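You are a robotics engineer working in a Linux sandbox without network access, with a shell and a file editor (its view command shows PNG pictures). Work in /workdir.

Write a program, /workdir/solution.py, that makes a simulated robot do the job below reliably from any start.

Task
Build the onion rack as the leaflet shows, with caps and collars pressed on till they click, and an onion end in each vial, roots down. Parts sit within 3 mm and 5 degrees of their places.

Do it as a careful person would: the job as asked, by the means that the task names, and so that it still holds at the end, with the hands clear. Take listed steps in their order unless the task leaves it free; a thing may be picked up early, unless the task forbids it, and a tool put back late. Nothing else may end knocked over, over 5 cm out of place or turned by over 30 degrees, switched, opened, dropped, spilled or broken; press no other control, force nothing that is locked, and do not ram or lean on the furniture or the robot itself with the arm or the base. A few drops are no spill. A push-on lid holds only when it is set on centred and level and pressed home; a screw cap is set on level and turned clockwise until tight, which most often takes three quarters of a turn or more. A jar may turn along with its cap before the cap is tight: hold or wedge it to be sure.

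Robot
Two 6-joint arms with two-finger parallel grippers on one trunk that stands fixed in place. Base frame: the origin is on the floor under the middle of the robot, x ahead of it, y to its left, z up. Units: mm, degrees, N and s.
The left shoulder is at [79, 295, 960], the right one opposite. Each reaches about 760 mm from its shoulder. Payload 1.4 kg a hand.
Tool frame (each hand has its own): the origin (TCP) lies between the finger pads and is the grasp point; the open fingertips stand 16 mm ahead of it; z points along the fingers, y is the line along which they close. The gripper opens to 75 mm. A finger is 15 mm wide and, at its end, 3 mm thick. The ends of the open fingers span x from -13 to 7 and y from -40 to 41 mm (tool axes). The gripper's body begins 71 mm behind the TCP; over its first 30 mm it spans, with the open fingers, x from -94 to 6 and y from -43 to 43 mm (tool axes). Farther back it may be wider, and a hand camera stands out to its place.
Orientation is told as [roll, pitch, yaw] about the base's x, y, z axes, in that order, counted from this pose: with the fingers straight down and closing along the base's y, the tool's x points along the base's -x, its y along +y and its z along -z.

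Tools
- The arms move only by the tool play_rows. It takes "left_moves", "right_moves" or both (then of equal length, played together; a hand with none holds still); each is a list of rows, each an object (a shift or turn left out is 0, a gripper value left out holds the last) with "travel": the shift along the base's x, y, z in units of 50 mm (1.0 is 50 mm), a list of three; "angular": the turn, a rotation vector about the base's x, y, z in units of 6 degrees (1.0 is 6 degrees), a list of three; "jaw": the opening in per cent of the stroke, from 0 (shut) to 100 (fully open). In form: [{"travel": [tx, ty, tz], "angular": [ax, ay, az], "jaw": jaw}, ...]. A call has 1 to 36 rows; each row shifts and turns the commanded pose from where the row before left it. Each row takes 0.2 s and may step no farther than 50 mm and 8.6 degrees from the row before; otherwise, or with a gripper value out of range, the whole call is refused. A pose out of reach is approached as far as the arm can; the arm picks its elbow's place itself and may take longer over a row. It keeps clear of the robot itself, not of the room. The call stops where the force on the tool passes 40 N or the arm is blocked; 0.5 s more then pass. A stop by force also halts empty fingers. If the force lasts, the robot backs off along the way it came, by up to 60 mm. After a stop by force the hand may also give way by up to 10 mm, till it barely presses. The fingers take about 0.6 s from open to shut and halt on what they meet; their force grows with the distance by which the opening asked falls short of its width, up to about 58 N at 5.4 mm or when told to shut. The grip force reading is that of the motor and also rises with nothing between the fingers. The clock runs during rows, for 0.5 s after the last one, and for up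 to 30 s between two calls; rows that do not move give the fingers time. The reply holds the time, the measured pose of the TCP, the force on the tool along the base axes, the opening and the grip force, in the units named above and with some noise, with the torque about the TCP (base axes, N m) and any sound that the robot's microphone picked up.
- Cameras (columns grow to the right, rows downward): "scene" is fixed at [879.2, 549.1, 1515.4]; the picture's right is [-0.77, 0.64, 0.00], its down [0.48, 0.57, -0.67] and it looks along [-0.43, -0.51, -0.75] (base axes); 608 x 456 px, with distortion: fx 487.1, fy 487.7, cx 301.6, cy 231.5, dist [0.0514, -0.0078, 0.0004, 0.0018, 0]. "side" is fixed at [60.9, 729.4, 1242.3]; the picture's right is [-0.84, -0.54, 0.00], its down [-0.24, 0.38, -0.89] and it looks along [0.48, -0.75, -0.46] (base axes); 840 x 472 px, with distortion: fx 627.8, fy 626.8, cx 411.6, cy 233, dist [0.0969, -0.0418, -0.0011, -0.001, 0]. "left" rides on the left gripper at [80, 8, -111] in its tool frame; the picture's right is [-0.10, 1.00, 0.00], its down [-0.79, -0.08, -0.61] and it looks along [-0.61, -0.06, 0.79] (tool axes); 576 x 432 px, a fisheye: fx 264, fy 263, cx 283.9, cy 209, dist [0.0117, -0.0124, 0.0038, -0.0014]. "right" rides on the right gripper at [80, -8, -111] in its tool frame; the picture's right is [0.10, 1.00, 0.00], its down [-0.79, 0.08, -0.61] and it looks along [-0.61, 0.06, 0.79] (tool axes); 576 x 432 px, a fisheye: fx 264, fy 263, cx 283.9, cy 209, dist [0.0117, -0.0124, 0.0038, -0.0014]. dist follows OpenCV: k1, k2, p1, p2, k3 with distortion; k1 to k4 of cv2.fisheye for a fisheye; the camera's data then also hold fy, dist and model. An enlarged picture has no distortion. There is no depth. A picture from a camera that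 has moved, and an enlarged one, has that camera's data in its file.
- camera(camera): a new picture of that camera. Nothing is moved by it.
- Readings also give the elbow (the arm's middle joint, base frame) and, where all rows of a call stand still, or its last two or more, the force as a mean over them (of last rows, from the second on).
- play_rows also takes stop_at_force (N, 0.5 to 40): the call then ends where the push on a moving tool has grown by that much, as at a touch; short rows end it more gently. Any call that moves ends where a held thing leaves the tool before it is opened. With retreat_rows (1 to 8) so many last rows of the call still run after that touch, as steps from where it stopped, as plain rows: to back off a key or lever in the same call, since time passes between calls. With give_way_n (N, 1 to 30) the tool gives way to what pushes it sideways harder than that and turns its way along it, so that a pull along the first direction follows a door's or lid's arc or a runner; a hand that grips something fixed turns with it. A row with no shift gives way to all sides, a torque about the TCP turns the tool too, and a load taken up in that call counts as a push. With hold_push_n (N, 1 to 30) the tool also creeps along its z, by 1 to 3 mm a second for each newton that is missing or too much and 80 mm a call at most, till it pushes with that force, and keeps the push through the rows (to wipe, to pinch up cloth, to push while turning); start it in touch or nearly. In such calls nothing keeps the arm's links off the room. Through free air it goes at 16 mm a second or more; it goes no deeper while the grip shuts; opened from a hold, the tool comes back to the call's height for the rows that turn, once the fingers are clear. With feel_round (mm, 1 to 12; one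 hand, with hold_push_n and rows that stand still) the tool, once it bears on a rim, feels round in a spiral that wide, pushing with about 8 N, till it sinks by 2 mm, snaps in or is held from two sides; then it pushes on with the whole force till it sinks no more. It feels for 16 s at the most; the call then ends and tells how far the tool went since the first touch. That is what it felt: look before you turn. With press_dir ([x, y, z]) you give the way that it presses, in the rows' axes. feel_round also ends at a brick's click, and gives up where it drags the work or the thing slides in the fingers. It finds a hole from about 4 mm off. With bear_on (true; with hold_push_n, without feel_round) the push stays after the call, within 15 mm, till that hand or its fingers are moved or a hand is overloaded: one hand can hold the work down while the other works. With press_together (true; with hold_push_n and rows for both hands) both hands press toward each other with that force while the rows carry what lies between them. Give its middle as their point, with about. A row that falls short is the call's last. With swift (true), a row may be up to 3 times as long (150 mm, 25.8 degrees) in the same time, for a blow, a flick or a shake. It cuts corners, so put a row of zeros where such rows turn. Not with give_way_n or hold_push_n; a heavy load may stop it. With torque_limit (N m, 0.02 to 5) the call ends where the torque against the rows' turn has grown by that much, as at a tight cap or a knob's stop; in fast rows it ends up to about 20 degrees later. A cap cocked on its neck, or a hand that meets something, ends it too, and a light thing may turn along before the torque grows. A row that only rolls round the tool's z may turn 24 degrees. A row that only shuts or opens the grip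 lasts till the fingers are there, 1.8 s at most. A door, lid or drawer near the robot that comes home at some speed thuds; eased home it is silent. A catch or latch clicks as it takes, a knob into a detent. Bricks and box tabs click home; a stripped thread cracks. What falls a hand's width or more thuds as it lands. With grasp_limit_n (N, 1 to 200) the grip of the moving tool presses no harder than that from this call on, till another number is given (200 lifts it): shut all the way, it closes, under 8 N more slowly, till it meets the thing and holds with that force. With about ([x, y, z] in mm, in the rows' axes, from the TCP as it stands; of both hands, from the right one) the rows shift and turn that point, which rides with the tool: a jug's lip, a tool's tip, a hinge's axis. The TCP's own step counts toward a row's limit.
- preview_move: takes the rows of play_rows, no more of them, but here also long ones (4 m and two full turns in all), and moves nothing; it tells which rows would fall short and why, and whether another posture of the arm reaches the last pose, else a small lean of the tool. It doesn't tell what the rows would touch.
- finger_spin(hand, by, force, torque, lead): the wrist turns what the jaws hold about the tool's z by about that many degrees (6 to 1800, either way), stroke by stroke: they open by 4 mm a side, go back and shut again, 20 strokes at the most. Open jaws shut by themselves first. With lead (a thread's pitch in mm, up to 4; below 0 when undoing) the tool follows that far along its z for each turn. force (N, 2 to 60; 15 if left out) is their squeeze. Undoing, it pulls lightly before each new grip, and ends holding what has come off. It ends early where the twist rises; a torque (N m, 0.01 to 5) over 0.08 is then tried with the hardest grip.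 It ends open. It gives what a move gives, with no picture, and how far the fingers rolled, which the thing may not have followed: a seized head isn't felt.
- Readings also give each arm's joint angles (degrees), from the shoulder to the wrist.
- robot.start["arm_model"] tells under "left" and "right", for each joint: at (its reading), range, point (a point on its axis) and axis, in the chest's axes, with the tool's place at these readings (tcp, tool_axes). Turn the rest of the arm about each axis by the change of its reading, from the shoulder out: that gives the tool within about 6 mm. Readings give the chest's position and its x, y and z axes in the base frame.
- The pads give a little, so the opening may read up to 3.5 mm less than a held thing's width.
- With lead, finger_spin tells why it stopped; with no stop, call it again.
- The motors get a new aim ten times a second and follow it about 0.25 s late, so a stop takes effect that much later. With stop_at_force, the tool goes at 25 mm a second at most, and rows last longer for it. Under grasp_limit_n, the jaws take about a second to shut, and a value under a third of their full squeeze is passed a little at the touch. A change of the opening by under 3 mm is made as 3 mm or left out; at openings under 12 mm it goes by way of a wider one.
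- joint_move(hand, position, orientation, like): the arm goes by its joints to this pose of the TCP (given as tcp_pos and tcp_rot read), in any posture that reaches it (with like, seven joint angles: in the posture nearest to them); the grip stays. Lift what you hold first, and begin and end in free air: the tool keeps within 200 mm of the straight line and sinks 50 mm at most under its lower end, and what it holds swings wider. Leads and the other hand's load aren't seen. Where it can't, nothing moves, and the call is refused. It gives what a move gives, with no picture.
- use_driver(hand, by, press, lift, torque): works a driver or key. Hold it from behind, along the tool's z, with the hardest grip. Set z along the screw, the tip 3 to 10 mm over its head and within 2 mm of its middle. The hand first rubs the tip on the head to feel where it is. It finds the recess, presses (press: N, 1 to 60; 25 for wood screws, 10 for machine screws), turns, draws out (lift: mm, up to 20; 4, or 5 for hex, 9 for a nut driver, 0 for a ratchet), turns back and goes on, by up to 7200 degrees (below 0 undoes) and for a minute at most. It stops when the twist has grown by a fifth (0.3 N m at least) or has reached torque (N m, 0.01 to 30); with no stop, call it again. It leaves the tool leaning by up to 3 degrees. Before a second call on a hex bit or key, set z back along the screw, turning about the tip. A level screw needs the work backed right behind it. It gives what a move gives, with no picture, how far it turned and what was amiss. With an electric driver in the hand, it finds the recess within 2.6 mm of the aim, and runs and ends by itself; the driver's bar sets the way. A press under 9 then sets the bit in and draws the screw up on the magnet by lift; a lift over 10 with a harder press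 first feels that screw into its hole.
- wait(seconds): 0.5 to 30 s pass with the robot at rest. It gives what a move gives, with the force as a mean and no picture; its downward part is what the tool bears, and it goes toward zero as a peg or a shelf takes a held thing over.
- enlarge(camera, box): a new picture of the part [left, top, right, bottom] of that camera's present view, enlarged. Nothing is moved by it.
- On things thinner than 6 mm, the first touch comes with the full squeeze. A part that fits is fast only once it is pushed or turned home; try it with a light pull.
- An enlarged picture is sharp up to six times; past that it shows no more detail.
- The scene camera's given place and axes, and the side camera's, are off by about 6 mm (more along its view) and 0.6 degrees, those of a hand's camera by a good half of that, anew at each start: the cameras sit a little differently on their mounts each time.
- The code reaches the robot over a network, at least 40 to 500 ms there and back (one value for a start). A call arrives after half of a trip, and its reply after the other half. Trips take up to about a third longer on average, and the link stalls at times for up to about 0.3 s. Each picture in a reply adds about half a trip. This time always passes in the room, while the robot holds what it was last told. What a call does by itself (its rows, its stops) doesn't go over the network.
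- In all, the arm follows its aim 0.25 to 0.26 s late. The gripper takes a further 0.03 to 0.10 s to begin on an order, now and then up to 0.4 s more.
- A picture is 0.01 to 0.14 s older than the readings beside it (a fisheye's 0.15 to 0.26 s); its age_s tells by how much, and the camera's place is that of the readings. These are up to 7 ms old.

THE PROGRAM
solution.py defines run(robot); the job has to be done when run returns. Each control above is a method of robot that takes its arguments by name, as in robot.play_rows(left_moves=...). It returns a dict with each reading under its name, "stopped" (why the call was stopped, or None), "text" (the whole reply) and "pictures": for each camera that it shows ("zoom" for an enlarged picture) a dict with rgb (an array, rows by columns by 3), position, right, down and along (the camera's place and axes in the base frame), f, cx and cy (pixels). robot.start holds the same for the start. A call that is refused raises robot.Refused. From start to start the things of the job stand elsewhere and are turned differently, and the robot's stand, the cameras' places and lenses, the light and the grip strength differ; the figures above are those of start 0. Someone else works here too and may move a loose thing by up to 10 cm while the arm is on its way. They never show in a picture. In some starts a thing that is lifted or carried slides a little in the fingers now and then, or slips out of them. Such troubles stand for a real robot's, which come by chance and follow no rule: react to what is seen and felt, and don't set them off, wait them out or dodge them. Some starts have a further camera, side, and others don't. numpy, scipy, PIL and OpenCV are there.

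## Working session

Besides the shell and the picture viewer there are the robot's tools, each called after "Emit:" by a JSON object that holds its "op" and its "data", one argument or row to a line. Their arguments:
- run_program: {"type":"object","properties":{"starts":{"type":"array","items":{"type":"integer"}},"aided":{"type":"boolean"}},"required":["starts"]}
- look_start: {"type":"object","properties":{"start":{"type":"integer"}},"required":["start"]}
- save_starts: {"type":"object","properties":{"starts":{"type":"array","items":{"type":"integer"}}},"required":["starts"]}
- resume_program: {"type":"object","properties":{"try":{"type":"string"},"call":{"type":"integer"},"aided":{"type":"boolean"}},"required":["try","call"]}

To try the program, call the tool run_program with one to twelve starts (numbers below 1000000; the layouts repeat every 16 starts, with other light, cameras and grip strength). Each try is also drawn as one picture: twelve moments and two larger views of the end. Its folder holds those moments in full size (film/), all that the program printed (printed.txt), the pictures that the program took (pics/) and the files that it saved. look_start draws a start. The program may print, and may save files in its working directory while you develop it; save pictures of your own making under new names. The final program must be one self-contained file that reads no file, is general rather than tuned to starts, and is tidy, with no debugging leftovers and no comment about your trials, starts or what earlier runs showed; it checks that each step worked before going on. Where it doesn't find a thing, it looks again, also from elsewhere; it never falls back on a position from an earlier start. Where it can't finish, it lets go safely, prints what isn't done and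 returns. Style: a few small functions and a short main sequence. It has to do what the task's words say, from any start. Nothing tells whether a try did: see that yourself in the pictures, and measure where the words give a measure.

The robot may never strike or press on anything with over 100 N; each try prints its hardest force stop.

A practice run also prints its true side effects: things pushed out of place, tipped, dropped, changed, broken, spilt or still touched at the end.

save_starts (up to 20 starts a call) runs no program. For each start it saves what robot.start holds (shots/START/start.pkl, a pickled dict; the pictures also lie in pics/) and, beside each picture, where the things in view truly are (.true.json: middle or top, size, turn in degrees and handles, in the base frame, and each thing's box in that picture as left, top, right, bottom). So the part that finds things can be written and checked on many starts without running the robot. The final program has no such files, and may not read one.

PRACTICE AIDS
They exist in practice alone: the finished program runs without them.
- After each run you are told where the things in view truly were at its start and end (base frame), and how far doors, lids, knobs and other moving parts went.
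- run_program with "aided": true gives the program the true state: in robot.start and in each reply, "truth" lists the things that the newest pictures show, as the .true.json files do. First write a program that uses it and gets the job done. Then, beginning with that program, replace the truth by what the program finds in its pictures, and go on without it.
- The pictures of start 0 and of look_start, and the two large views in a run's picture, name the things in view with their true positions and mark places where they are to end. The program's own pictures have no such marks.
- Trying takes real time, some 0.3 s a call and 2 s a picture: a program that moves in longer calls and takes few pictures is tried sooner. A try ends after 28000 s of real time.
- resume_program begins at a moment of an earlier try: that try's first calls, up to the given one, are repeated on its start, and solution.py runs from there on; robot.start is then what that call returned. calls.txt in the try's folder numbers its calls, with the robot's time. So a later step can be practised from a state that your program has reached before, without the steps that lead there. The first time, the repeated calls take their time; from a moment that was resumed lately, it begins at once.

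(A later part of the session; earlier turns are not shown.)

Emit:
{"op": "run_program", "data": {
  "starts": [208,224,240,256,272,288,226,227,229,232,234,238],
  "aided": true
}}

```text
start 208: the program ran to its end; ended at 1208 s after 576 calls; force stops 0; side effects: none; picture: runs/042_start208/film.png
truly, at the start (base frame, mm): slate base middle [530.0, -42.0, 754.0], turned -85.0 degrees; square post middle [412.0, 254.0, 780.0], turned -178.0 degrees; square post middle [413.0, -72.0, 780.0], turned -63.0 degrees; vial rail middle [686.0, 40.0, 758.0], turned -96.0 degrees; growing vial middle [402.0, 308.0, 784.0], turned -152.0 degrees; green onion end middle [566.0, -311.0, 759.0], turned -66.0 degrees; growing vial middle [415.0, 102.0, 784.0], turned -112.0 degrees; green onion end middle [583.0, -347.0, 759.0], turned -66.0 degrees; growing vial middle [594.0, 347.0, 784.0], turned -93.0 degrees; green onion end middle [599.0, -383.0, 759.0], turned -66.0 degrees; growing vial middle [523.0, 196.0, 784.0], turned 36.0 degrees; green onion end middle [616.0, -420.0, 759.0], turned -66.0 degrees; post cap middle [508.0, 300.0, 749.0], turned -124.0 degrees; post cap middle [772.0, 238.0, 749.0], turned -21.0 degrees; vial collar middle [419.0, -3.0, 749.0], turned -123.0 degrees; vial collar middle [429.0, -215.0, 749.0], turned -176.0 degrees
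truly, at the end (base frame, mm): slate base middle [530.0, -42.0, 754.0], turned -85.0 degrees; square post middle [519.0, 89.0, 794.0], turned -175.0 degrees; square post middle [542.0, -174.0, 794.0], turned -85.0 degrees; vial rail middle [530.0, -42.0, 818.0], turned -85.0 degrees; growing vial middle [537.0, -126.0, 798.0], turned 149.0 degrees; green onion end middle [524.0, 42.0, 826.0], turned -76.0 degrees; growing vial middle [533.0, -70.0, 798.0], turned -137.0 degrees; green onion end middle [528.0, -14.0, 826.0], turned -69.0 degrees; growing vial middle [528.0, -15.0, 798.0], turned -141.0 degrees; green onion end middle [531.0, -72.0, 826.0], turned -99.0 degrees; growing vial middle [523.0, 41.0, 798.0], turned 9.0 degrees; green onion end middle [538.0, -127.0, 826.0], turned -92.0 degrees; post cap middle [519.0, 89.0, 833.0], turned -168.0 degrees; post cap middle [542.0, -174.0, 833.0], turned -57.0 degrees; vial collar middle [523.0, 41.0, 845.0], turned -111.0 degrees; vial collar middle [537.0, -126.0, 845.0], turned -171.0 degrees
Looking again: the rail cannot be put in as it now sits in the hand.
Looking again: the rail cannot be put in as it now sits in the hand.
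The rack is built.

start 224: the program ran to its end; ended at 849 s after 450 calls; force stops 0; side effects: none; picture: runs/042_start224/film.png
truly, at the start (base frame, mm): slate base middle [530.0, -42.0, 754.0], turned -85.0 degrees; square post middle [412.0, 254.0, 780.0], turned -178.0 degrees; square post middle [413.0, -72.0, 780.0], turned -63.0 degrees; vial rail middle [686.0, 41.0, 758.0], turned -96.0 degrees; growing vial middle [402.0, 308.0, 784.0], turned -152.0 degrees; green onion end middle [566.0, -310.0, 759.0], turned -66.0 degrees; growing vial middle [415.0, 102.0, 784.0], turned -112.0 degrees; green onion end middle [583.0, -347.0, 759.0], turned -66.0 degrees; growing vial middle [594.0, 347.0, 784.0], turned -93.0 degrees; green onion end middle [600.0, -383.0, 759.0], turned -66.0 degrees; growing vial middle [523.0, 196.0, 784.0], turned 36.0 degrees; green onion end middle [616.0, -420.0, 759.0], turned -66.0 degrees; post cap middle [508.0, 300.0, 749.0], turned -124.0 degrees; post cap middle [772.0, 239.0, 749.0], turned -21.0 degrees; vial collar middle [419.0, -3.0, 749.0], turned -123.0 degrees; vial collar middle [429.0, -215.0, 749.0], turned -176.0 degrees
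truly, at the end (base frame, mm): slate base middle [530.0, -42.0, 754.0], turned -85.0 degrees; square post middle [519.0, 89.0, 794.0], turned -85.0 degrees; square post middle [542.0, -174.0, 794.0], turned -85.0 degrees; vial rail middle [530.0, -43.0, 818.0], turned -85.0 degrees; growing vial middle [538.0, -127.0, 798.0], turned 149.0 degrees; green onion end middle [521.0, 40.0, 826.0], turned -81.0 degrees; growing vial middle [533.0, -70.0, 798.0], turned -137.0 degrees; green onion end middle [529.0, -15.0, 826.0], turned -80.0 degrees; growing vial middle [528.0, -15.0, 798.0], turned -138.0 degrees; green onion end middle [533.0, -69.0, 826.0], turned -100.0 degrees; growing vial middle [524.0, 41.0, 798.0], turned 12.0 degrees; green onion end middle [536.0, -128.0, 826.0], turned -95.0 degrees; post cap middle [519.0, 89.0, 833.0], turned -167.0 degrees; post cap middle [542.0, -174.0, 833.0], turned -65.0 degrees; vial collar middle [524.0, 41.0, 845.0], turned -106.0 degrees; vial collar middle [538.0, -127.0, 845.0], turned -175.0 degrees
The rack is built.

start 240: the program ran to its end; ended at 897 s after 456 calls; force stops 1, the hardest at 40 N; side effects: none; picture: runs/042_start240/film.png
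truly, at the start (base frame, mm): slate base middle [530.0, -42.0, 754.0], turned -85.0 degrees; square post middle [412.0, 254.0, 780.0], turned -178.0 degrees; square post middle [413.0, -72.0, 780.0], turned -63.0 degrees; vial rail middle [686.0, 40.0, 758.0], turned -96.0 degrees; growing vial middle [402.0, 308.0, 784.0], turned -152.0 degrees; green onion end middle [566.0, -311.0, 759.0], turned -66.0 degrees; growing vial middle [415.0, 102.0, 784.0], turned -112.0 degrees; green onion end middle [583.0, -347.0, 759.0], turned -66.0 degrees; growing vial middle [594.0, 347.0, 784.0], turned -93.0 degrees; green onion end middle [599.0, -383.0, 759.0], turned -66.0 degrees; growing vial middle [523.0, 196.0, 784.0], turned 36.0 degrees; green onion end middle [616.0, -420.0, 759.0], turned -66.0 degrees; post cap middle [508.0, 300.0, 749.0], turned -124.0 degrees; post cap middle [772.0, 238.0, 749.0], turned -21.0 degrees; vial collar middle [419.0, -3.0, 749.0], turned -123.0 degrees; vial collar middle [429.0, -215.0, 749.0], turned -176.0 degrees
truly, at the end (base frame, mm): slate base middle [530.0, -42.0, 754.0], turned -85.0 degrees; square post middle [519.0, 89.0, 794.0], turned -85.0 degrees; square post middle [542.0, -174.0, 794.0], turned -85.0 degrees; vial rail middle [530.0, -43.0, 818.0], turned -85.0 degrees; growing vial middle [538.0, -127.0, 798.0], turned 150.0 degrees; green onion end middle [524.0, 43.0, 827.0], turned -59.0 degrees; growing vial middle [533.0, -70.0, 798.0], turned -135.0 degrees; green onion end middle [526.0, -13.0, 826.0], turned -78.0 degrees; growing vial middle [528.0, -15.0, 798.0], turned -132.0 degrees; green onion end middle [533.0, -68.0, 827.0], turned -97.0 degrees; growing vial middle [523.0, 41.0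, 798.0], turned 15.0 degrees; green onion end middle [536.0, -127.0, 826.0], turned -82.0 degrees; post cap middle [519.0, 89.0, 833.0], turned -168.0 degrees; post cap middle [542.0, -174.0, 833.0], turned -56.0 degrees; vial collar middle [523.0, 41.0, 845.0], turned -105.0 degrees; vial collar middle [533.0, -70.0, 845.0], turned -151.0 degrees
The rack is built.

start 256: the program ran to its end; ended at 964 s after 454 calls; force stops 0; side effects: none; picture: runs/042_start256/film.png
truly, at the start (base frame, mm): slate base middle [530.0, -42.0, 754.0], turned -85.0 degrees; square post middle [412.0, 254.0, 780.0], turned -178.0 degrees; square post middle [413.0, -72.0, 780.0], turned -63.0 degrees; vial rail middle [686.0, 40.0, 758.0], turned -96.0 degrees; growing vial middle [402.0, 308.0, 784.0], turned -152.0 degrees; green onion end middle [566.0, -311.0, 759.0], turned -66.0 degrees; growing vial middle [415.0, 102.0, 784.0], turned -112.0 degrees; green onion end middle [583.0, -347.0, 759.0], turned -66.0 degrees; growing vial middle [594.0, 347.0, 784.0], turned -93.0 degrees; green onion end middle [599.0, -383.0, 759.0], turned -66.0 degrees; growing vial middle [523.0, 196.0, 784.0], turned 36.0 degrees; green onion end middle [616.0, -420.0, 759.0], turned -66.0 degrees; post cap middle [508.0, 300.0, 749.0], turned -124.0 degrees; post cap middle [772.0, 238.0, 749.0], turned -21.0 degrees; vial collar middle [419.0, -3.0, 749.0], turned -123.0 degrees; vial collar middle [429.0, -215.0, 749.0], turned -176.0 degrees
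truly, at the end (base frame, mm): slate base middle [530.0, -42.0, 754.0], turned -85.0 degrees; square post middle [519.0, 89.0, 794.0], turned -175.0 degrees; square post middle [542.0, -174.0, 794.0], turned -85.0 degrees; vial rail middle [530.0, -43.0, 818.0], turned -85.0 degrees; growing vial middle [537.0, -126.0, 798.0], turned 112.0 degrees; green onion end middle [524.0, 42.0, 826.0], turned -76.0 degrees; growing vial middle [533.0, -71.0, 798.0], turned -138.0 degrees; green onion end middle [527.0, -15.0, 826.0], turned -81.0 degrees; growing vial middle [528.0, -15.0, 798.0], turned -140.0 degrees; green onion end middle [531.0, -71.0, 826.0], turned -100.0 degrees; growing vial middle [523.0, 41.0, 798.0], turned 12.0 degrees; green onion end middle [536.0, -128.0, 827.0], turned -77.0 degrees; post cap middle [519.0, 89.0, 833.0], turned -166.0 degrees; post cap middle [542.0, -174.0, 833.0], turned -56.0 degrees; vial collar middle [523.0, 41.0, 845.0], turned -109.0 degrees; vial collar middle [533.0, -71.0, 845.0], turned -150.0 degrees
The rack is built.

start 272: the program ran to its end; ended at 1342 s after 671 calls; force stops 0; side effects: none; picture: runs/042_start272/film.png
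truly, at the start (base frame, mm): slate base middle [530.0, -42.0, 754.0], turned -85.0 degrees; square post middle [412.0, 254.0, 780.0], turned -178.0 degrees; square post middle [413.0, -72.0, 780.0], turned -63.0 degrees; vial rail middle [686.0, 41.0, 758.0], turned -96.0 degrees; growing vial middle [402.0, 308.0, 784.0], turned -152.0 degrees; green onion end middle [566.0, -310.0, 759.0], turned -66.0 degrees; growing vial middle [415.0, 102.0, 784.0], turned -112.0 degrees; green onion end middle [583.0, -347.0, 759.0], turned -66.0 degrees; growing vial middle [594.0, 347.0, 784.0], turned -93.0 degrees; green onion end middle [600.0, -383.0, 759.0], turned -66.0 degrees; growing vial middle [523.0, 196.0, 784.0], turned 36.0 degrees; green onion end middle [616.0, -420.0, 759.0], turned -66.0 degrees; post cap middle [508.0, 300.0, 749.0], turned -124.0 degrees; post cap middle [772.0, 239.0, 749.0], turned -21.0 degrees; vial collar middle [419.0, -3.0, 749.0], turned -123.0 degrees; vial collar middle [429.0, -215.0, 749.0], turned -176.0 degrees
truly, at the end (base frame, mm): slate base middle [530.0, -42.0, 754.0], turned -85.0 degrees; square post middle [519.0, 89.0, 794.0], turned -175.0 degrees; square post middle [542.0, -174.0, 794.0], turned -85.0 degrees; vial rail middle [530.0, -43.0, 818.0], turned -85.0 degrees; growing vial middle [537.0, -126.0, 798.0], turned 112.0 degrees; green onion end middle [522.0, 41.0, 826.0], turned -64.0 degrees; growing vial middle [533.0, -70.0, 798.0], turned -138.0 degrees; green onion end middle [526.0, -14.0, 826.0], turned -80.0 degrees; growing vial middle [528.0, -15.0, 798.0], turned -142.0 degrees; green onion end middle [532.0, -71.0, 826.0], turned -89.0 degrees; growing vial middle [523.0, 41.0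, 798.0], turned 11.0 degrees; green onion end middle [537.0, -124.0, 826.0], turned 28.0 degrees; post cap middle [519.0, 89.0, 833.0], turned -166.0 degrees; post cap middle [542.0, -174.0, 833.0], turned -55.0 degrees; vial collar middle [523.0, 41.0, 845.0], turned -107.0 degrees; vial collar middle [533.0, -70.0, 845.0], turned -153.0 degrees
Looking again: the rail cannot be put in as it now sits in the hand.
Looking again: the rail cannot be put in as it now sits in the hand.
Looking again: the rail cannot be put down as it now sits in the hand.
Looking again: the onion slipped out of the fingers.
The rack is built.

start 288: the program ran to its end; ended at 981 s after 490 calls; force stops 0; side effects: none; picture: runs/042_start288/film.png
truly, at the start (base frame, mm): slate base middle [530.0, -42.0, 754.0], turned -85.0 degrees; square post middle [412.0, 254.0, 780.0], turned -178.0 degrees; square post middle [413.0, -72.0, 780.0], turned -63.0 degrees; vial rail middle [686.0, 41.0, 758.0], turned -96.0 degrees; growing vial middle [402.0, 308.0, 784.0], turned -152.0 degrees; green onion end middle [566.0, -310.0, 759.0], turned -66.0 degrees; growing vial middle [415.0, 102.0, 784.0], turned -112.0 degrees; green onion end middle [583.0, -347.0, 759.0], turned -66.0 degrees; growing vial middle [594.0, 347.0, 784.0], turned -93.0 degrees; green onion end middle [600.0, -383.0, 759.0], turned -66.0 degrees; growing vial middle [523.0, 196.0, 784.0], turned 36.0 degrees; green onion end middle [616.0, -420.0, 759.0], turned -66.0 degrees; post cap middle [508.0, 300.0, 749.0], turned -124.0 degrees; post cap middle [772.0, 239.0, 749.0], turned -21.0 degrees; vial collar middle [419.0, -3.0, 749.0], turned -123.0 degrees; vial collar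 middle [429.0, -215.0, 749.0], turned -176.0 degrees
truly, at the end (base frame, mm): slate base middle [530.0, -42.0, 754.0], turned -85.0 degrees; square post middle [519.0, 89.0, 794.0], turned -85.0 degrees; square post middle [541.0, -174.0, 794.0], turned -85.0 degrees; vial rail middle [530.0, -43.0, 818.0], turned -85.0 degrees; growing vial middle [537.0, -127.0, 798.0], turned 147.0 degrees; green onion end middle [524.0, 42.0, 826.0], turned -64.0 degrees; growing vial middle [533.0, -71.0, 798.0], turned -144.0 degrees; green onion end middle [526.0, -15.0, 826.0], turned -81.0 degrees; growing vial middle [527.0, -15.0, 798.0], turned -139.0 degrees; green onion end middle [534.0, -70.0, 826.0], turned -98.0 degrees; growing vial middle [523.0, 41.0, 798.0], turned 11.0 degrees; green onion end middle [535.0, -128.0, 827.0], turned -89.0 degrees; post cap middle [519.0, 89.0, 833.0], turned -168.0 degrees; post cap middle [541.0, -174.0, 833.0], turned -57.0 degrees; vial collar middle [523.0, 41.0, 845.0], turned -107.0 degrees; vial collar middle [537.0, -127.0, 845.0], turned -166.0 degrees
The rack is built.

start 226: the program ran to its end; ended at 1077 s after 502 calls; force stops 0; side effects: none; picture: runs/042_start226/film.png
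truly, at the start (base frame, mm): slate base middle [457.0, -144.0, 754.0], turned 85.0 degrees; square post middle [415.0, 172.0, 780.0], turned -16.0 degrees; square post middle [657.0, 204.0, 780.0], turned 155.0 degrees; vial rail middle [574.0, -146.0, 758.0], turned -96.0 degrees; growing vial middle [377.0, 249.0, 784.0], turned 163.0 degrees; green onion end middle [554.0, -363.0, 759.0], turned -75.0 degrees; growing vial middle [486.0, 166.0, 784.0], turned -72.0 degrees; green onion end middle [564.0, -402.0, 759.0], turned -75.0 degrees; growing vial middle [525.0, 242.0, 784.0], turned -104.0 degrees; green onion end middle [574.0, -440.0, 759.0], turned -75.0 degrees; growing vial middle [399.0, 74.0, 784.0], turned -79.0 degrees; green onion end middle [584.0, -479.0, 759.0], turned -75.0 degrees; post cap middle [660.0, 130.0, 749.0], turned 124.0 degrees; post cap middle [556.0, 65.0, 749.0], turned -47.0 degrees; vial collar middle [335.0, -198.0, 749.0], turned -135.0 degrees; vial collar middle [308.0, -380.0, 749.0], turned 105.0 degrees
truly, at the end (base frame, mm): slate base middle [457.0, -144.0, 754.0], turned 85.0 degrees; square post middle [469.0, -12.0, 794.0], turned -5.0 degrees; square post middle [445.0, -275.0, 794.0], turned 84.0 degrees; vial rail middle [457.0, -143.0, 818.0], turned -96.0 degrees; growing vial middle [448.0, -227.0, 798.0], turned 140.0 degrees; green onion end middle [465.0, -61.0, 826.0], turned -94.0 degrees; growing vial middle [460.0, -116.0, 798.0], turned -97.0 degrees; green onion end middle [461.0, -114.0, 827.0], turned -95.0 degrees; growing vial middle [465.0, -60.0, 798.0], turned -143.0 degrees; green onion end middle [454.0, -173.0, 826.0], turned -110.0 degrees; growing vial middle [455.0,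 -172.0, 798.0], turned -114.0 degrees; green onion end middle [450.0, -227.0, 826.0], turned -156.0 degrees; post cap middle [445.0, -275.0, 833.0], turned 70.0 degrees; post cap middle [469.0, -12.0, 833.0], turned -52.0 degrees; vial collar middle [465.0, -60.0, 845.0], turned -122.0 degrees; vial collar middle [455.0, -172.0, 845.0], turned 161.0 degrees
The rack is built.

start 227: the program ran to its end; ended at 1186 s after 546 calls; force stops 0; side effects: none; picture: runs/042_start227/film.png
truly, at the start (base frame, mm): slate base middle [483.0, -128.0, 754.0], turned -92.0 degrees; square post middle [401.0, -80.0, 780.0], turned 170.0 degrees; square post middle [651.0, 217.0, 780.0], turned 99.0 degrees; vial rail middle [611.0, -86.0, 758.0], turned 94.0 degrees; growing vial middle [351.0, 276.0, 784.0], turned -133.0 degrees; green onion end middle [588.0, -384.0, 759.0], turned -92.0 degrees; growing vial middle [355.0, 55.0, 784.0], turned -64.0 degrees; green onion end middle [587.0, -424.0, 759.0], turned -92.0 degrees; growing vial middle [390.0, 163.0, 784.0], turned 159.0 degrees; green onion end middle [586.0, -464.0, 759.0], turned -92.0 degrees; growing vial middle [452.0, 159.0, 784.0], turned 176.0 degrees; green onion end middle [585.0, -504.0, 759.0], turned -92.0 degrees; post cap middle [523.0, 117.0, 749.0], turned 87.0 degrees; post cap middle [707.0, 155.0, 749.0], turned 95.0 degrees; vial collar middle [473.0, -534.0, 749.0], turned -103.0 degrees; vial collar middle [461.0, -407.0, 749.0], turned -41.0 degrees
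truly, at the end (base frame, mm): slate base middle [483.0, -128.0, 754.0], turned -92.0 degrees; square post middle [479.0, -259.0, 794.0], turned 178.0 degrees; square post middle [488.0, 4.0, 794.0], turned 89.0 degrees; vial rail middle [483.0, -128.0, 818.0], turned 88.0 degrees; growing vial middle [480.0, -212.0, 798.0], turned 173.0 degrees; green onion end middle [481.0, -155.0, 826.0], turned -149.0 degrees; growing vial middle [482.0, -156.0, 798.0], turned -98.0 degrees; green onion end middle [484.0, -101.0, 826.0], turned -152.0 degrees; growing vial middle [485.0, -100.0, 798.0], turned 144.0 degrees; green onion end middle [487.0, -46.0, 827.0], turned -143.0 degrees; growing vial middle [486.0, -44.0, 798.0], turned 155.0 degrees; green onion end middle [481.0, -211.0, 826.0], turned -141.0 degrees; post cap middle [488.0, 4.0, 833.0], turned 97.0 degrees; post cap middle [479.0, -259.0, 833.0], turned 54.0 degrees; vial collar middle [482.0, -156.0, 845.0], turned -56.0 degrees; vial collar middle [486.0, -44.0, 845.0], turned 8.0 degrees
The rack is built.

start 229: the program ran to its end; ended at 1245 s after 521 calls; force stops 0; side effects: none; picture: runs/042_start229/film.png
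truly, at the start (base frame, mm): slate base middle [553.0, -55.0, 754.0], turned -96.0 degrees; square post middle [365.0, 12.0, 780.0], turned -158.0 degrees; square post middle [401.0, 169.0, 780.0], turned -149.0 degrees; vial rail middle [669.0, -17.0, 758.0], turned -86.0 degrees; growing vial middle [433.0, 358.0, 784.0], turned -54.0 degrees; green onion end middle [588.0, -259.0, 759.0], turned -90.0 degrees; growing vial middle [457.0, 268.0, 784.0], turned -100.0 degrees; green onion end middle [588.0, -299.0, 759.0], turned -90.0 degrees; growing vial middle [530.0, 283.0, 784.0], turned -86.0 degrees; green onion end middle [588.0, -339.0, 759.0], turned -90.0 degrees; growing vial middle [624.0, 252.0, 784.0], turned 49.0 degrees; green onion end middle [588.0, -379.0, 759.0], turned -90.0 degrees; post cap middle [550.0, 173.0, 749.0], turned -147.0 degrees; post cap middle [616.0, 178.0, 749.0], turned -44.0 degrees; vial collar middle [443.0, -176.0, 749.0], turned -137.0 degrees; vial collar middle [629.0, -486.0, 749.0], turned -112.0 degrees
truly, at the end (base frame, mm): slate base middle [553.0, -55.0, 754.0], turned -96.0 degrees; square post middle [539.0, -186.0, 794.0], turned 174.0 degrees; square post middle [567.0, 76.0, 794.0], turned -96.0 degrees; vial rail middle [553.0, -56.0, 818.0], turned -96.0 degrees; growing vial middle [544.0, -139.0, 798.0], turned -74.0 degrees; green onion end middle [545.0, -138.0, 826.0], turned -86.0 degrees; growing vial middle [551.0, -83.0, 798.0], turned -127.0 degrees; green onion end middle [564.0, 29.0, 827.0], turned -71.0 degrees; growing vial middle [563.0, 29.0, 798.0], turned -122.0 degrees; green onion end middle [555.0, -28.0, 826.0], turned -84.0 degrees; growing vial middle [557.0, -27.0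, 798.0], turned 20.0 degrees; green onion end middle [551.0, -84.0, 827.0], turned -82.0 degrees; post cap middle [567.0, 76.0, 833.0], turned -163.0 degrees; post cap middle [539.0, -186.0, 833.0], turned -79.0 degrees; vial collar middle [557.0, -27.0, 845.0], turned -114.0 degrees; vial collar middle [563.0, 29.0, 845.0], turned -7.0 degrees
The rack is built.

start 232: the program ran to its end; ended at 1539 s after 746 calls; force stops 0; side effects: none; picture: runs/042_start232/film.png
truly, at the start (base frame, mm): slate base middle [515.0, -61.0, 754.0], turned -89.0 degrees; square post middle [428.0, 24.0, 780.0], turned -13.0 degrees; square post middle [401.0, 107.0, 780.0], turned -15.0 degrees; vial rail middle [617.0, -97.0, 758.0], turned -91.0 degrees; growing vial middle [351.0, 302.0, 784.0], turned 76.0 degrees; green onion end middle [581.0, -302.0, 759.0], turned -89.0 degrees; growing vial middle [339.0, 146.0, 784.0], turned -111.0 degrees; green onion end middle [581.0, -342.0, 759.0], turned -89.0 degrees; growing vial middle [555.0, 262.0, 784.0], turned 97.0 degrees; green onion end middle [581.0, -382.0, 759.0], turned -89.0 degrees; growing vial middle [438.0, 207.0, 784.0], turned 148.0 degrees; green onion end middle [582.0, -422.0, 759.0], turned -89.0 degrees; post cap middle [531.0, 169.0, 749.0], turned -61.0 degrees; post cap middle [592.0, 107.0, 749.0], turned 100.0 degrees; vial collar middle [428.0, -108.0, 749.0], turned 73.0 degrees; vial collar middle [423.0, -204.0, 749.0], turned 104.0 degrees
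truly, at the end (base frame, mm): slate base middle [515.0, -61.0, 754.0], turned -89.0 degrees; square post middle [517.0, -193.0, 794.0], turned -89.0 degrees; square post middle [513.0, 71.0, 794.0], turned 1.0 degrees; vial rail middle [515.0, -60.0, 818.0], turned -89.0 degrees; growing vial middle [423.0, -59.0, 756.0], turned 112.0 degrees; green onion end middle [581.0, -302.0, 759.0], turned -89.0 degrees; growing vial middle [515.0, -89.0, 798.0], turned -138.0 degrees; green onion end middle [581.0, -342.0, 759.0], turned -89.0 degrees; growing vial middle [514.0, 23.0, 798.0], turned 62.0 degrees; green onion end middle [581.0, -382.0, 759.0], turned -89.0 degrees; growing vial middle [515.0, -33.0, 798.0], turned 120.0 degrees; green onion end middle [582.0, -422.0, 759.0], turned -89.0 degrees; post cap middle [513.0, 71.0, 833.0], turned -90.0 degrees; post cap middle [517.0, -193.0, 833.0], turned 111.0 degrees; vial collar middle [428.0, -108.0, 749.0], turned 73.0 degrees; vial collar middle [423.0, -204.0, 749.0], turned 104.0 degrees
Looking again: the rail cannot be put in as it now sits in the hand.
Looking again: the fingers did not close properly on the vial.
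Looking again: no loose vial is to be seen.
Looking again: no loose vial is to be seen.
Looking again: no loose vial is to be seen.
Looking again: the vial is not where it was seen.
Looking again: no loose vial is to be seen.
Looking again: no loose vial is to be seen.
Looking again: no loose vial is to be seen.
Looking again: the vial is not where it was seen.
Looking again: no loose vial is to be seen.
Looking again: no loose vial is to be seen.
Looking again: no loose vial is to be seen.
Looking again: the vial is not where it was seen.
Looking again: no loose vial is to be seen.
Looking again: no loose vial is to be seen.
Not done, because not every vial could be put in. Still to be put in: 1 x vial, 4 x collar, 4 x onion.

start 234: the program ran to its end; ended at 1141 s after 474 calls; force stops 0; side effects: none; picture: runs/042_start234/film.png
truly, at the start (base frame, mm): slate base middle [451.0, -95.0, 754.0], turned -83.0 degrees; square post middle [292.0, 75.0, 780.0], turned 53.0 degrees; square post middle [559.0, 318.0, 780.0], turned -117.0 degrees; vial rail middle [567.0, -70.0, 758.0], turned -88.0 degrees; growing vial middle [306.0, 292.0, 784.0], turned -32.0 degrees; green onion end middle [433.0, -353.0, 759.0], turned -83.0 degrees; growing vial middle [348.0, 99.0, 784.0], turned -55.0 degrees; green onion end middle [438.0, -392.0, 759.0], turned -83.0 degrees; growing vial middle [520.0, 263.0, 784.0], turned 27.0 degrees; green onion end middle [443.0, -432.0, 759.0], turned -83.0 degrees; growing vial middle [429.0, 157.0, 784.0], turned -22.0 degrees; green onion end middle [448.0, -472.0, 759.0], turned -83.0 degrees; post cap middle [468.0, 104.0, 749.0], turned -8.0 degrees; post cap middle [597.0, 206.0, 749.0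], turned 153.0 degrees; vial collar middle [319.0, -383.0, 749.0], turned -90.0 degrees; vial collar middle [272.0, -44.0, 749.0], turned -106.0 degrees
truly, at the end (base frame, mm): slate base middle [451.0, -95.0, 754.0], turned -83.0 degrees; square post middle [468.0, -226.0, 794.0], turned 7.0 degrees; square post middle [435.0, 36.0, 794.0], turned -83.0 degrees; vial rail middle [451.0, -95.0, 818.0], turned -83.0 degrees; growing vial middle [462.0, -177.0, 798.0], turned -62.0 degrees; green onion end middle [440.0, -9.0, 826.0], turned -28.0 degrees; growing vial middle [454.0, -122.0, 798.0], turned -96.0 degrees; green onion end middle [446.0, -68.0, 826.0], turned -106.0 degrees; growing vial middle [448.0, -67.0, 798.0], turned -4.0 degrees; green onion end middle [453.0, -123.0, 826.0], turned -38.0 degrees; growing vial middle [440.0, -11.0, 798.0], turned -42.0 degrees; green onion end middle [462.0, -177.0, 826.0], turned -32.0 degrees; post cap middle [468.0, -226.0, 833.0], turned -110.0 degrees; post cap middle [435.0, 36.0, 833.0], turned 131.0 degrees; vial collar middle [462.0, -177.0, 845.0], turned -71.0 degrees; vial collar middle [440.0, -11.0, 845.0], turned -89.0 degrees
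The rack is built.

start 238: the program ran to its end; ended at 1080 s after 479 calls; force stops 0; side effects: none; picture: runs/042_start238/film.png
truly, at the start (base frame, mm): slate base middle [462.0, -95.0, 754.0], turned 95.0 degrees; square post middle [527.0, 219.0, 780.0], turned -2.0 degrees; square post middle [368.0, 40.0, 780.0], turned 171.0 degrees; vial rail middle [638.0, -103.0, 758.0], turned -89.0 degrees; growing vial middle [356.0, 309.0, 784.0], turned 100.0 degrees; green onion end middle [524.0, -336.0, 759.0], turned -124.0 degrees; growing vial middle [335.0, 125.0, 784.0], turned -64.0 degrees; green onion end middle [502.0, -370.0, 759.0], turned -124.0 degrees; growing vial middle [385.0, 247.0, 784.0], turned -82.0 degrees; green onion end middle [479.0, -403.0, 759.0], turned -124.0 degrees; growing vial middle [497.0, 124.0, 784.0], turned -168.0 degrees; green onion end middle [457.0, -436.0, 759.0], turned -124.0 degrees; post cap middle [544.0, 115.0, 749.0], turned 90.0 degrees; post cap middle [635.0, 148.0, 749.0], turned 133.0 degrees; vial collar middle [349.0, -241.0, 749.0], turned 19.0 degrees; vial collar middle [325.0, -486.0, 749.0], turned 158.0 degrees
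truly, at the end (base frame, mm): slate base middle [462.0, -95.0, 754.0], turned 95.0 degrees; square post middle [450.0, 36.0, 794.0], turned 5.0 degrees; square post middle [475.0, -227.0, 794.0], turned 95.0 degrees; vial rail middle [462.0, -96.0, 818.0], turned -85.0 degrees; growing vial middle [470.0, -179.0, 798.0], turned 30.0 degrees; green onion end middle [470.0, -177.0, 826.0], turned -39.0 degrees; growing vial middle [465.0, -123.0, 798.0], turned -98.0 degrees; green onion end middle [465.0, -121.0, 827.0], turned -139.0 degrees; growing vial middle [460.0, -68.0, 798.0], turned -121.0 degrees; green onion end middle [459.0, -66.0, 826.0], turned -130.0 degrees; growing vial middle [455.0, -12.0, 798.0], turned 163.0 degrees; green onion end middle [456.0, -12.0, 826.0], turned -105.0 degrees; post cap middle [475.0, -227.0, 833.0], turned 46.0 degrees; post cap middle [450.0, 36.0, 833.0], turned 119.0 degrees; vial collar middle [465.0, -123.0, 845.0], turned 34.0 degrees; vial collar middle [470.0, -179.0, 845.0], turned -158.0 degrees
The rack is built.
```

```bash
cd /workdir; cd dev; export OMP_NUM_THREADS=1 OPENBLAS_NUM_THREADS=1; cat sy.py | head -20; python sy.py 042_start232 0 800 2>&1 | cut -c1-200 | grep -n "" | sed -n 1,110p
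```

```text
"""sy.py RUN_startS lo hi [regex]: compact says"""
from summ import *
lo,hi=int(sys.argv[2]),int(sys.argv[3])
for n,t in cached('/workdir/runs/'+sys.argv[1]):
    if lo<=n<=hi and (len(sys.argv)<5 or re.search(sys.argv[4],t)): print(n,re.sub(r'\s+',' ',t).replace('array','').replace('[ ','[').replace(' ]',']')[:170])
1:31 CAL left zero [0. 0.4 -0.1 -0.5 -0.2 -1.7] offset [0.2 0.9 4.8 -0.1 -0.9 0.] foot [0. -0. 0.1 0. 0. -0.] shares [0.94, 0.83, 0.78, 0.93, 0.93, 0.81, 0.91, 0.94, 0.82, 0.9
2:62 CAL right zero [-0.1 0. -0. 1.2 1.2 -1.8] offset [8.4 0.8 2. -0.1 -0.9 -0.1] foot [-1. -2.1 0.1 -0. 0. -0.4] shares [0.91, 0.9, 0.81, 0.91, 0.95, 0.83, 0.91, 0.96, 0.9, 0
3:62 STOCK 16s base [514.8 -63.2 754.] [] rack 1 rail[617, -99] post[401, 105] post[428, 22] cap[533, 168] cap[592, 104] collar[423, -206] collar[428, -109] collar[361, -351] 
4:62 PLAN post left final [401 105 780] -> [513 68 754] cost 0.3 pitch 15>15 hold [-1.8 0. 55.8] t=42 cpu 1
5:71  picked: moved [-0.6 0.2 2.3] share 0.82 gap 25.1 load [-1.2 0. -0.3] true (([-0.4, 0.2, -3.4]), 1)
6:73  sight load 0.76 [-0.5 -0.1 0.9 -0.3 -0. 0.4] rack 0.96 [-0.7 1.3 0.2] tilt 8 true (([-1.4, 0.7, 0.]), 8)
7:75  sight load 0.76 [0.1 -0. -0.1 -0.1 0.2 -0.2] rack 0.97 [0.3 -0. 0.2] tilt 7 true (([-0.5, 0.1, 0.1]), 8)
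8:78  enter True h -0.9 [0.1 -0.4 -1. -0.5 0.3 0.2] F [-0.4, -0.5, 2.5] gap 25.1 clicks 0 true (([0.3, 0. , -0.]), 1)
9:79  sink True h -0.9 [0.1 -0.4 -1. -0.5 0.3 0.2] F [0.1, 0.6, 2.4] gap 25.1 clicks 0 true (([0.3, 0. , -0.]), 1)
10:83  CHECK post 0.80 [-0.8 -0. 1.7 0.2 0.2 0.2] true (([0.3, 0. , -0.]), 0) calls 1 ok
11:83 PLAN post right final [428 22 780] -> [517 -193 754] cost 0.4 pitch 15>15 hold [-0. -1.8 55.8] t=107 cpu 0
12:92  picked: moved [0. 0.9 0.5] share 0.82 gap 25.1 load [-0.5 0. 0.7] true (([-0.6, 1.4, -1.9]), 1)
13:94  sight load 0.79 [1.3 0.2 0.3 0. -0.3 0.] rack 0.94 [-1.6 -1.2 -0.6] tilt 9 true (([-1.4, -0.7, -0.6]), 9)
14:96  sight load 0.78 [0.3 -0.1 -0.7 0.1 -0.2 0.3] rack 0.93 [0.1 -0.4 0.3] tilt 8 true (([-0.6, -0.2, -0.5]), 8)
15:99  enter True h 0.7 [-0.7 0.7 0.6 0.2 0.2 0.2] F [-0.5, -1.4, 3.2] gap 25.1 clicks 0 true (([-1.3, -1. , 0.]), 1)
16:100  sink True h 0.7 [-0.7 0.8 0.6 0.2 0.2 0.2] F [-0.3, -1.1, 3.4] gap 25.1 clicks 0 true (([-1.3, -1. , 0.]), 1)
17:104  CHECK post 0.78 [-0.1 -0.2 1.9 -0.2 -0.6 0.] true (([-0.3, -0. , -0.]), 0) calls 1 ok
18:104 PLAN rail right final [617 -99 757] -> [514 -62 812] cost 2.1 pitch 27>27 hold [0. 5.7 14.] t=184 cpu 0
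19:112  picked: moved [-1.2 -2.2 -2.2] share 0.87 gap 26.4 load [2.2 -0. 1.8] true (([3.3, 0.8, 3.2]), 1)
20:114 TROUBLE the rail cannot be put in as it now sits in the hand
21:114  sight load 0.81 [-3.3 -0.1 9.3 0. -20.1 0.4] rack 0.82 [0.1 -0.9 0.2] tilt 20 true (([0.1, -0.2, 0.4]), 20)
22:156 STOCK 8s base [513.7 -62.1 754.] [0.81, 0.72, 0.75, 0.79] rack 3 cap[592, 105] cap[532, 168] collar[422, -206] collar[428, -109] collar[361, -351] collar[332, -484] onion
23:164  set down rail load 0.88 [0.1 0. -0.1 -0. -0.2 -0.] true (([-2.7, 1.8, 0.]), 0)
24:164 PLAN rail right final [430 -395 746] -> [513 -62 812] cost 7.3 pitch 12>12 hold [0. 4.7 19.7] t=308 cpu 0
25:172  picked: moved [-2.8 -0.8 1.] share 0.94 gap 21.4 load [-1.6 0. -0.8] true (([-2.5, 1.2, -7.3]), 1)
26:174  sight load 0.84 [3.1 -0.2 5.4 -0.1 0.7 0.3] rack 0.84 [-1.8 -0.6 -2.9] tilt 0 true (([1.1, 0.1, 0.3]), 1)
27:176  sight load 0.83 [-0. 0.1 -0. 0.1 0. 0.1] rack 0.86 [-0. 0.3 -0.9] tilt 2 true (([1.2, -0.2, -0.7]), 1)
28:179  enter False h 17.7 [1.8 -1.5 16.1 -0.5 -0.8 -0.] F [-4.3, -1.6, 2.5] gap 21.4 clicks 0 true (([-0.7, -2. , 13.]), 4)
29:183  sight load 0.82 [0.1 -0.6 0.6 3.1 -0. -0.6] rack 0.82 [0.8 -2.1 0.2] tilt 3 true (([1. , -0.2, 0.8]), 3)
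30:185  sight load 0.83 [-0. 0.1 -0. 0. -0.1 0.1] rack 0.89 [1.8 1.2 2.7] tilt 2 true (([0.5, -0.1, 0.2]), 1)
31:188  enter True h 5.4 [-1.2 -1.3 4.1 -0.4 0.3 -0.1] F [-9.6, -4.6, -2.4] gap 21.4 clicks 0 true (([-1.9, -2. , 4.]), 1)
32:189  sink True h 2.8 [0.5 -0.1 2.1 -0.3 0. -0.2] F [-0.5, -0.3, 0.6] gap 21.4 clicks 0 true (([0., -1., 2.]), 1)
33:193  CHECK rail 0.94 [-0.4 -0.3 -0.6 -0. 0.3 0.] true (([-1., -1., 0.]), 0) calls 1 ok
34:193 PLAN cap left final [532 168 748] -> [508 68 824] cost 2.3 pitch 18>18 hold [-2.5 0. 20.6] t=244 cpu 1
35:202  picked: moved [0.3 0.6 -1.2] share 0.84 gap 22.9 load [3.1 0. 0.6] true (([-5.8, -2.6, 0.6]), 1)
36:204  sight load 0.94 [0.3 -0.5 -0.8 -0.1 3.3 0.] rack 0.63 [3.2 -0.1 -0.2] tilt 3 true (([-2.9, -0.5, 1.4]), 1)
37:206  sight load 0.88 [0.1 0.1 -0.2 0. 0. -0.] rack 0.63 [0.2 0.3 0.8] tilt 1 true (([-2.9, -0.5, 0.9]), 3)
38:209  enter True h -0.2 [1.5 -0.2 -0.3 -0. -0.2 -0.] F [-3.8, 0.6, 2.7] gap 22.9 clicks 0 true (([-0.7, -1. , 2.1]), 4)
39:212  press True h -1.1 [1.4 0.3 -1.2 0.1 0.1 0.1] F [-0.2, 0.4, 0.5] gap 22.9 clicks 1 true (([-0.7, 0. , 0.1]), 1)
40:215 PLAN cap left final [592 105 748] -> [518 -194 824] cost 5.6 pitch 51>51 hold [-3.1 5.4 18.] t=394 cpu 1
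41:223  picked: moved [-2.3 -0.8 0.5] share 0.79 gap 22.6 load [-0.1 0. 0.6] true (([-0.1, 1.2, -0.5]), 0)
42:225  sight load 0.97 [0. -0.3 -1. -0.1 0.2 0.1] rack 0.58 [-3.4 0.5 -1.2] tilt 0 true (([-2.7, -0. , -0.5]), 1)
43:227  sight load 0.97 [0.1 -0. -0.1 -0. 0. 0.] rack 0.57 [0.2 -1.1 -0.5] tilt 0 true (([-1.8, -1.4, -1.]), 1)
44:230  enter True h 0.6 [0.5 0.8 0.5 -0.1 -0.3 0.] F [-9.8, 11.4, 3.6] gap 22.6 clicks 0 true (([-1.3, -1. , 1.1]), 1)
45:232  press True h 0.9 [0.1 1.8 0.9 0.1 -0.3 -0.] F [-5.3, 6.8, 0.6] gap 22.6 clicks 1 true (([-1.3, 1. , 0.1]), 0)
46:235 PLAN vial right final [339 144 784] -> [514 -90 754] cost 4.0 pitch 21>21 hold [-1.4 -2.5 91.5] t=360 cpu 1
47:244  picked: moved [-0.2 0.3 0.5] share 0.87 gap 30.4 load [0. 0. 2.7] true (([-1.7, 0.4, -1.4]), 1)
48:246  sight load 0.73 [1.4 0.5 0.2 -0.2 0.2 0.1] rack 0.86 [0.9 -0.8 -0.2] tilt 8 true (([-0.9, -0.9, 0.1]), 8)
49:248  sight load 0.75 [0.1 -0. -0.3 0. -0. -0.] rack 0.85 [-0.5 0.1 -0.7] tilt 8 true (([-1.3, -0.4, 0.2]), 8)
50:251  enter True h 52.7 [-5.4 -2.8 52.3 -0.6 1.1 0.1] F [2.8, 1.5, 0.2] gap 30.1 clicks 0 true (([-2.5, -1.1, 52.]), 4)
51:254  sink False h 12.4 [-2.3 0.4 12.4 0.2 0.2 -0.1] F [5.3, 1.2, 7.1] gap 30.1 clicks 0 true (([0.5, -0. , 13.]), 5)
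52:258  sight load 0.74 [-8. 0.4 3.1 -0.3 -5.6 0.1] rack 0.80 [-0. 1. 1.3] tilt 13 true (([-1.4, 0. , 1.2]), 13)
53:260  sight load 0.75 [0.3 0.2 -0.5 -0.2 0. 0.] rack 0.85 [0.1 0.4 -0.8] tilt 9 true (([-0.5, 0.9, 0.8]), 9)
54:263  enter True h 56.7 [-1.5 -1.3 56.6 -0.3 0.2 0.1] F [2.7, 1.2, 1.3] gap 30.1 clicks 0 true (([-1.2, 0. , 57.]), 0)
55:264  sink True h -1.0 [-1.6 -1.2 -1.1 -0.3 0.2 0.1] F [-11.2, -5.1, 1.3] gap 30.1 clicks 0 true (([-1.5, 0. , 0.]), 1)
56:268  CHECK vial 0.92 [-0.7 0.2 0.6 0.2 0. 0.] true (([-0.5, -0. , -0.]), 0) calls 1 ok
57:268 PLAN vial left final [556 261 783] -> [514 21 754] cost 4.0 pitch 21>21 hold [-2.9 0. 91.5] t=437 cpu 1
58:277  picked: moved [-1.6 -0.5 0.] share 0.86 gap 30.7 load [0.1 0. -0.] true (([2.2, -1.1, 0.]), 2)
59:279  sight load 0.75 [-2.6 0.3 0. -0.5 -1.4 0.2] rack 0.72 [-1.2 -0.2 1.] tilt 10 true (([-1.8, 0.2, 0.3]), 9)
60:281  sight load 0.78 [-0. 0.1 -0. -0.1 -0.1 0.] rack 0.72 [-0. 0.1 -0.8] tilt 8 true (([-1.8, 0.5, 0.2]), 8)
61:284  enter True h 49.1 [-2.3 0.8 48.9 0.3 0.9 0.1] F [6.1, -5.0, 1.0] gap 30.4 clicks 0 true (([-3.3, 0.9, 49.]), 2)
62:285  sink True h -0.7 [1.2 0.3 -0.7 0. 0.1 0.2] F [7.9, -5.4, 3.4] gap 30.4 clicks 0 true (([0.5, 0. , -0.]), 1)
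63:289  CHECK vial 0.93 [0.2 0. 0.6 0. -0.3 0.] true (([0.5, 0. , -0.]), 0) calls 1 ok
64:289 PLAN vial left final [439 206 784] -> [514 -33 754] cost 4.4 pitch 27>27 hold [-3.6 0.6 91.1] t=556 cpu 1
65:297  picked: moved [-2. 0.2 2.] share 0.83 gap 30.4 load [-0.2 0. 0.3] true (([1.7, 0.4, -2.]), 1)
66:299  sight load 0.68 [-1.8 0. 0.1 -0.3 -0.4 0.2] rack 0.67 [-1.1 0.1 0.8] tilt 9 true (([-1.9, 0.7, 0.7]), 9)
67:301  sight load 0.78 [0.1 0. 0. 0. 0.3 -0.] rack 0.65 [-0.1 0.1 -0.4] tilt 7 true (([-2. , 1.5, 0.8]), 7)
68:304  enter True h 55.7 [-2.9 1.4 55.5 0.7 0.3 -0.1] F [6.0, -4.6, 0.8] gap 30.4 clicks 0 true (([-0.7, -56. , -0.2]), 2)
69:305  sink True h 0.8 [-0.8 1.1 0.7 0.5 -0.2 -0.] F [0.9, -1.2, 0.6] gap 30.4 clicks 0 true (([-1.5, 1. , 2.]), 2)
70:309  CHECK vial 0.93 [0.7 -0. -0.2 0.1 -0. 0.] true (([0.5, -0. , -0.]), 0) calls 1 ok
71:309 PLAN vial right final [352 301 784] -> [514 -145 754] cost 6.5 pitch 48>48 hold [-2. -5.6 89.4] t=517 cpu 0
72:320 TROUBLE the fingers did not close properly on the vial
73:349 STOCK 5s base [514. -62. 754.] [0.62, 0.6, 0.6, 0.6] rack 9 collar[428, -109] collar[422, -206] collar[361, -350] collar[332, -484] onion[581, -304] onion[581, -383] onio
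74:349 TROUBLE no loose vial is to be seen
75:379 STOCK 6s base [513.6 -62.9 754.] [0.64, 0.59, 0.58, 0.66] rack 9 collar[422, -206] collar[427, -109] collar[361, -350] collar[332, -484] onion[581, -383] onion[581, -305]
76:379 TROUBLE no loose vial is to be seen
77:409 STOCK 6s base [513.8 -63.3 754.] [0.62, 0.6, 0.6, 0.64] rack 9 collar[422, -206] collar[428, -109] collar[332, -487] collar[361, -351] onion[582, -304] onion[586, -425] o
78:409 TROUBLE no loose vial is to be seen
79:439 STOCK 6s base [514. -63.1 754.] [0.63, 0.61, 0.59, 0.64] rack 9 collar[426, -109] collar[422, -206] collar[361, -351] collar[332, -486] onion[581, -384] onion[581, -304] 
80:439 PLAN vial right final [680 -269 783] -> [515 -147 754] cost 5.3 pitch 36>36 hold [-4.7 0. 90.5] t=866 cpu 0
81:441 TROUBLE the vial is not where it was seen
82:471 STOCK 6s base [514. -63.3 754.] [0.63, 0.61, 0.6, 0.66] rack 9 collar[422, -206] collar[361, -351] collar[427, -110] collar[331, -486] onion[580, -344] onion[579, -304] o
83:471 TROUBLE no loose vial is to be seen
84:501 STOCK 5s base [514. -63.1 754.] [0.63, 0.61, 0.6, 0.65] rack 9 collar[422, -206] collar[427, -109] collar[361, -350] collar[332, -484] onion[582, -385] onion[584, -425] o
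85:501 TROUBLE no loose vial is to be seen
86:531 STOCK 6s base [513.8 -63. 754.] [0.63, 0.6, 0.59, 0.64] rack 9 collar[362, -351] collar[424, -206] collar[428, -109] collar[331, -487] onion[586, -425] onion[584, -345] o
87:531 TROUBLE no loose vial is to be seen
88:561 STOCK 6s base [513.7 -62.8 754.] [0.63, 0.61, 0.59, 0.65] rack 9 collar[427, -109] collar[422, -206] collar[361, -351] collar[331, -486] onion[581, -344] onion[582, -382]
89:561 PLAN vial right final [686 -267 784] -> [514 -146 754] cost 5.9 pitch 42>42 hold [-4.6 -2.7 89.9] t=1128 cpu 0
90:563 TROUBLE the vial is not where it was seen
91:593 STOCK 5s base [513.9 -63. 754.] [0.63, 0.6, 0.59, 0.66] rack 9 collar[421, -206] collar[427, -109] collar[361, -351] collar[332, -486] onion[581, -384] onion[579, -304] o
92:593 TROUBLE no loose vial is to be seen
93:623 STOCK 6s base [513.8 -62.9 754.] [0.63, 0.6, 0.59, 0.65] rack 9 collar[422, -206] collar[427, -109] collar[361, -350] collar[332, -484] onion[582, -385] onion[583, -425] 
94:623 TROUBLE no loose vial is to be seen
95:653 STOCK 5s base [513.9 -63. 754.] [0.64, 0.61, 0.59, 0.64] rack 9 collar[422, -205] collar[362, -351] collar[427, -109] collar[331, -486] onion[588, -424] onion[584, -385] 
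96:653 TROUBLE no loose vial is to be seen
97:683 STOCK 6s base [513.9 -63.1 754.] [0.63, 0.6, 0.6, 0.66] rack 9 collar[427, -110] collar[422, -206] collar[361, -351] collar[331, -486] onion[581, -384] onion[581, -344] o
98:683 PLAN vial right final [683 -272 783] -> [515 -147 754] cost 6.1 pitch 39>39 hold [-4.7 1.7 90.2] t=1389 cpu 0
99:685 TROUBLE the vial is not where it was seen
100:715 STOCK 5s base [514.1 -62.9 754.] [0.64, 0.61, 0.6, 0.66] rack 9 collar[421, -206] collar[361, -351] collar[427, -109] collar[331, -486] onion[580, -344] onion[580, -304] 
101:715 TROUBLE no loose vial is to be seen
102:745 STOCK 5s base [514. -63.1 754.] [0.63, 0.6, 0.59, 0.66] rack 9 collar[422, -206] collar[427, -109] collar[362, -350] collar[332, -484] onion[582, -384] onion[584, -425] o
103:745 TROUBLE no loose vial is to be seen
104:745 TROUBLE not every vial could be put in
```

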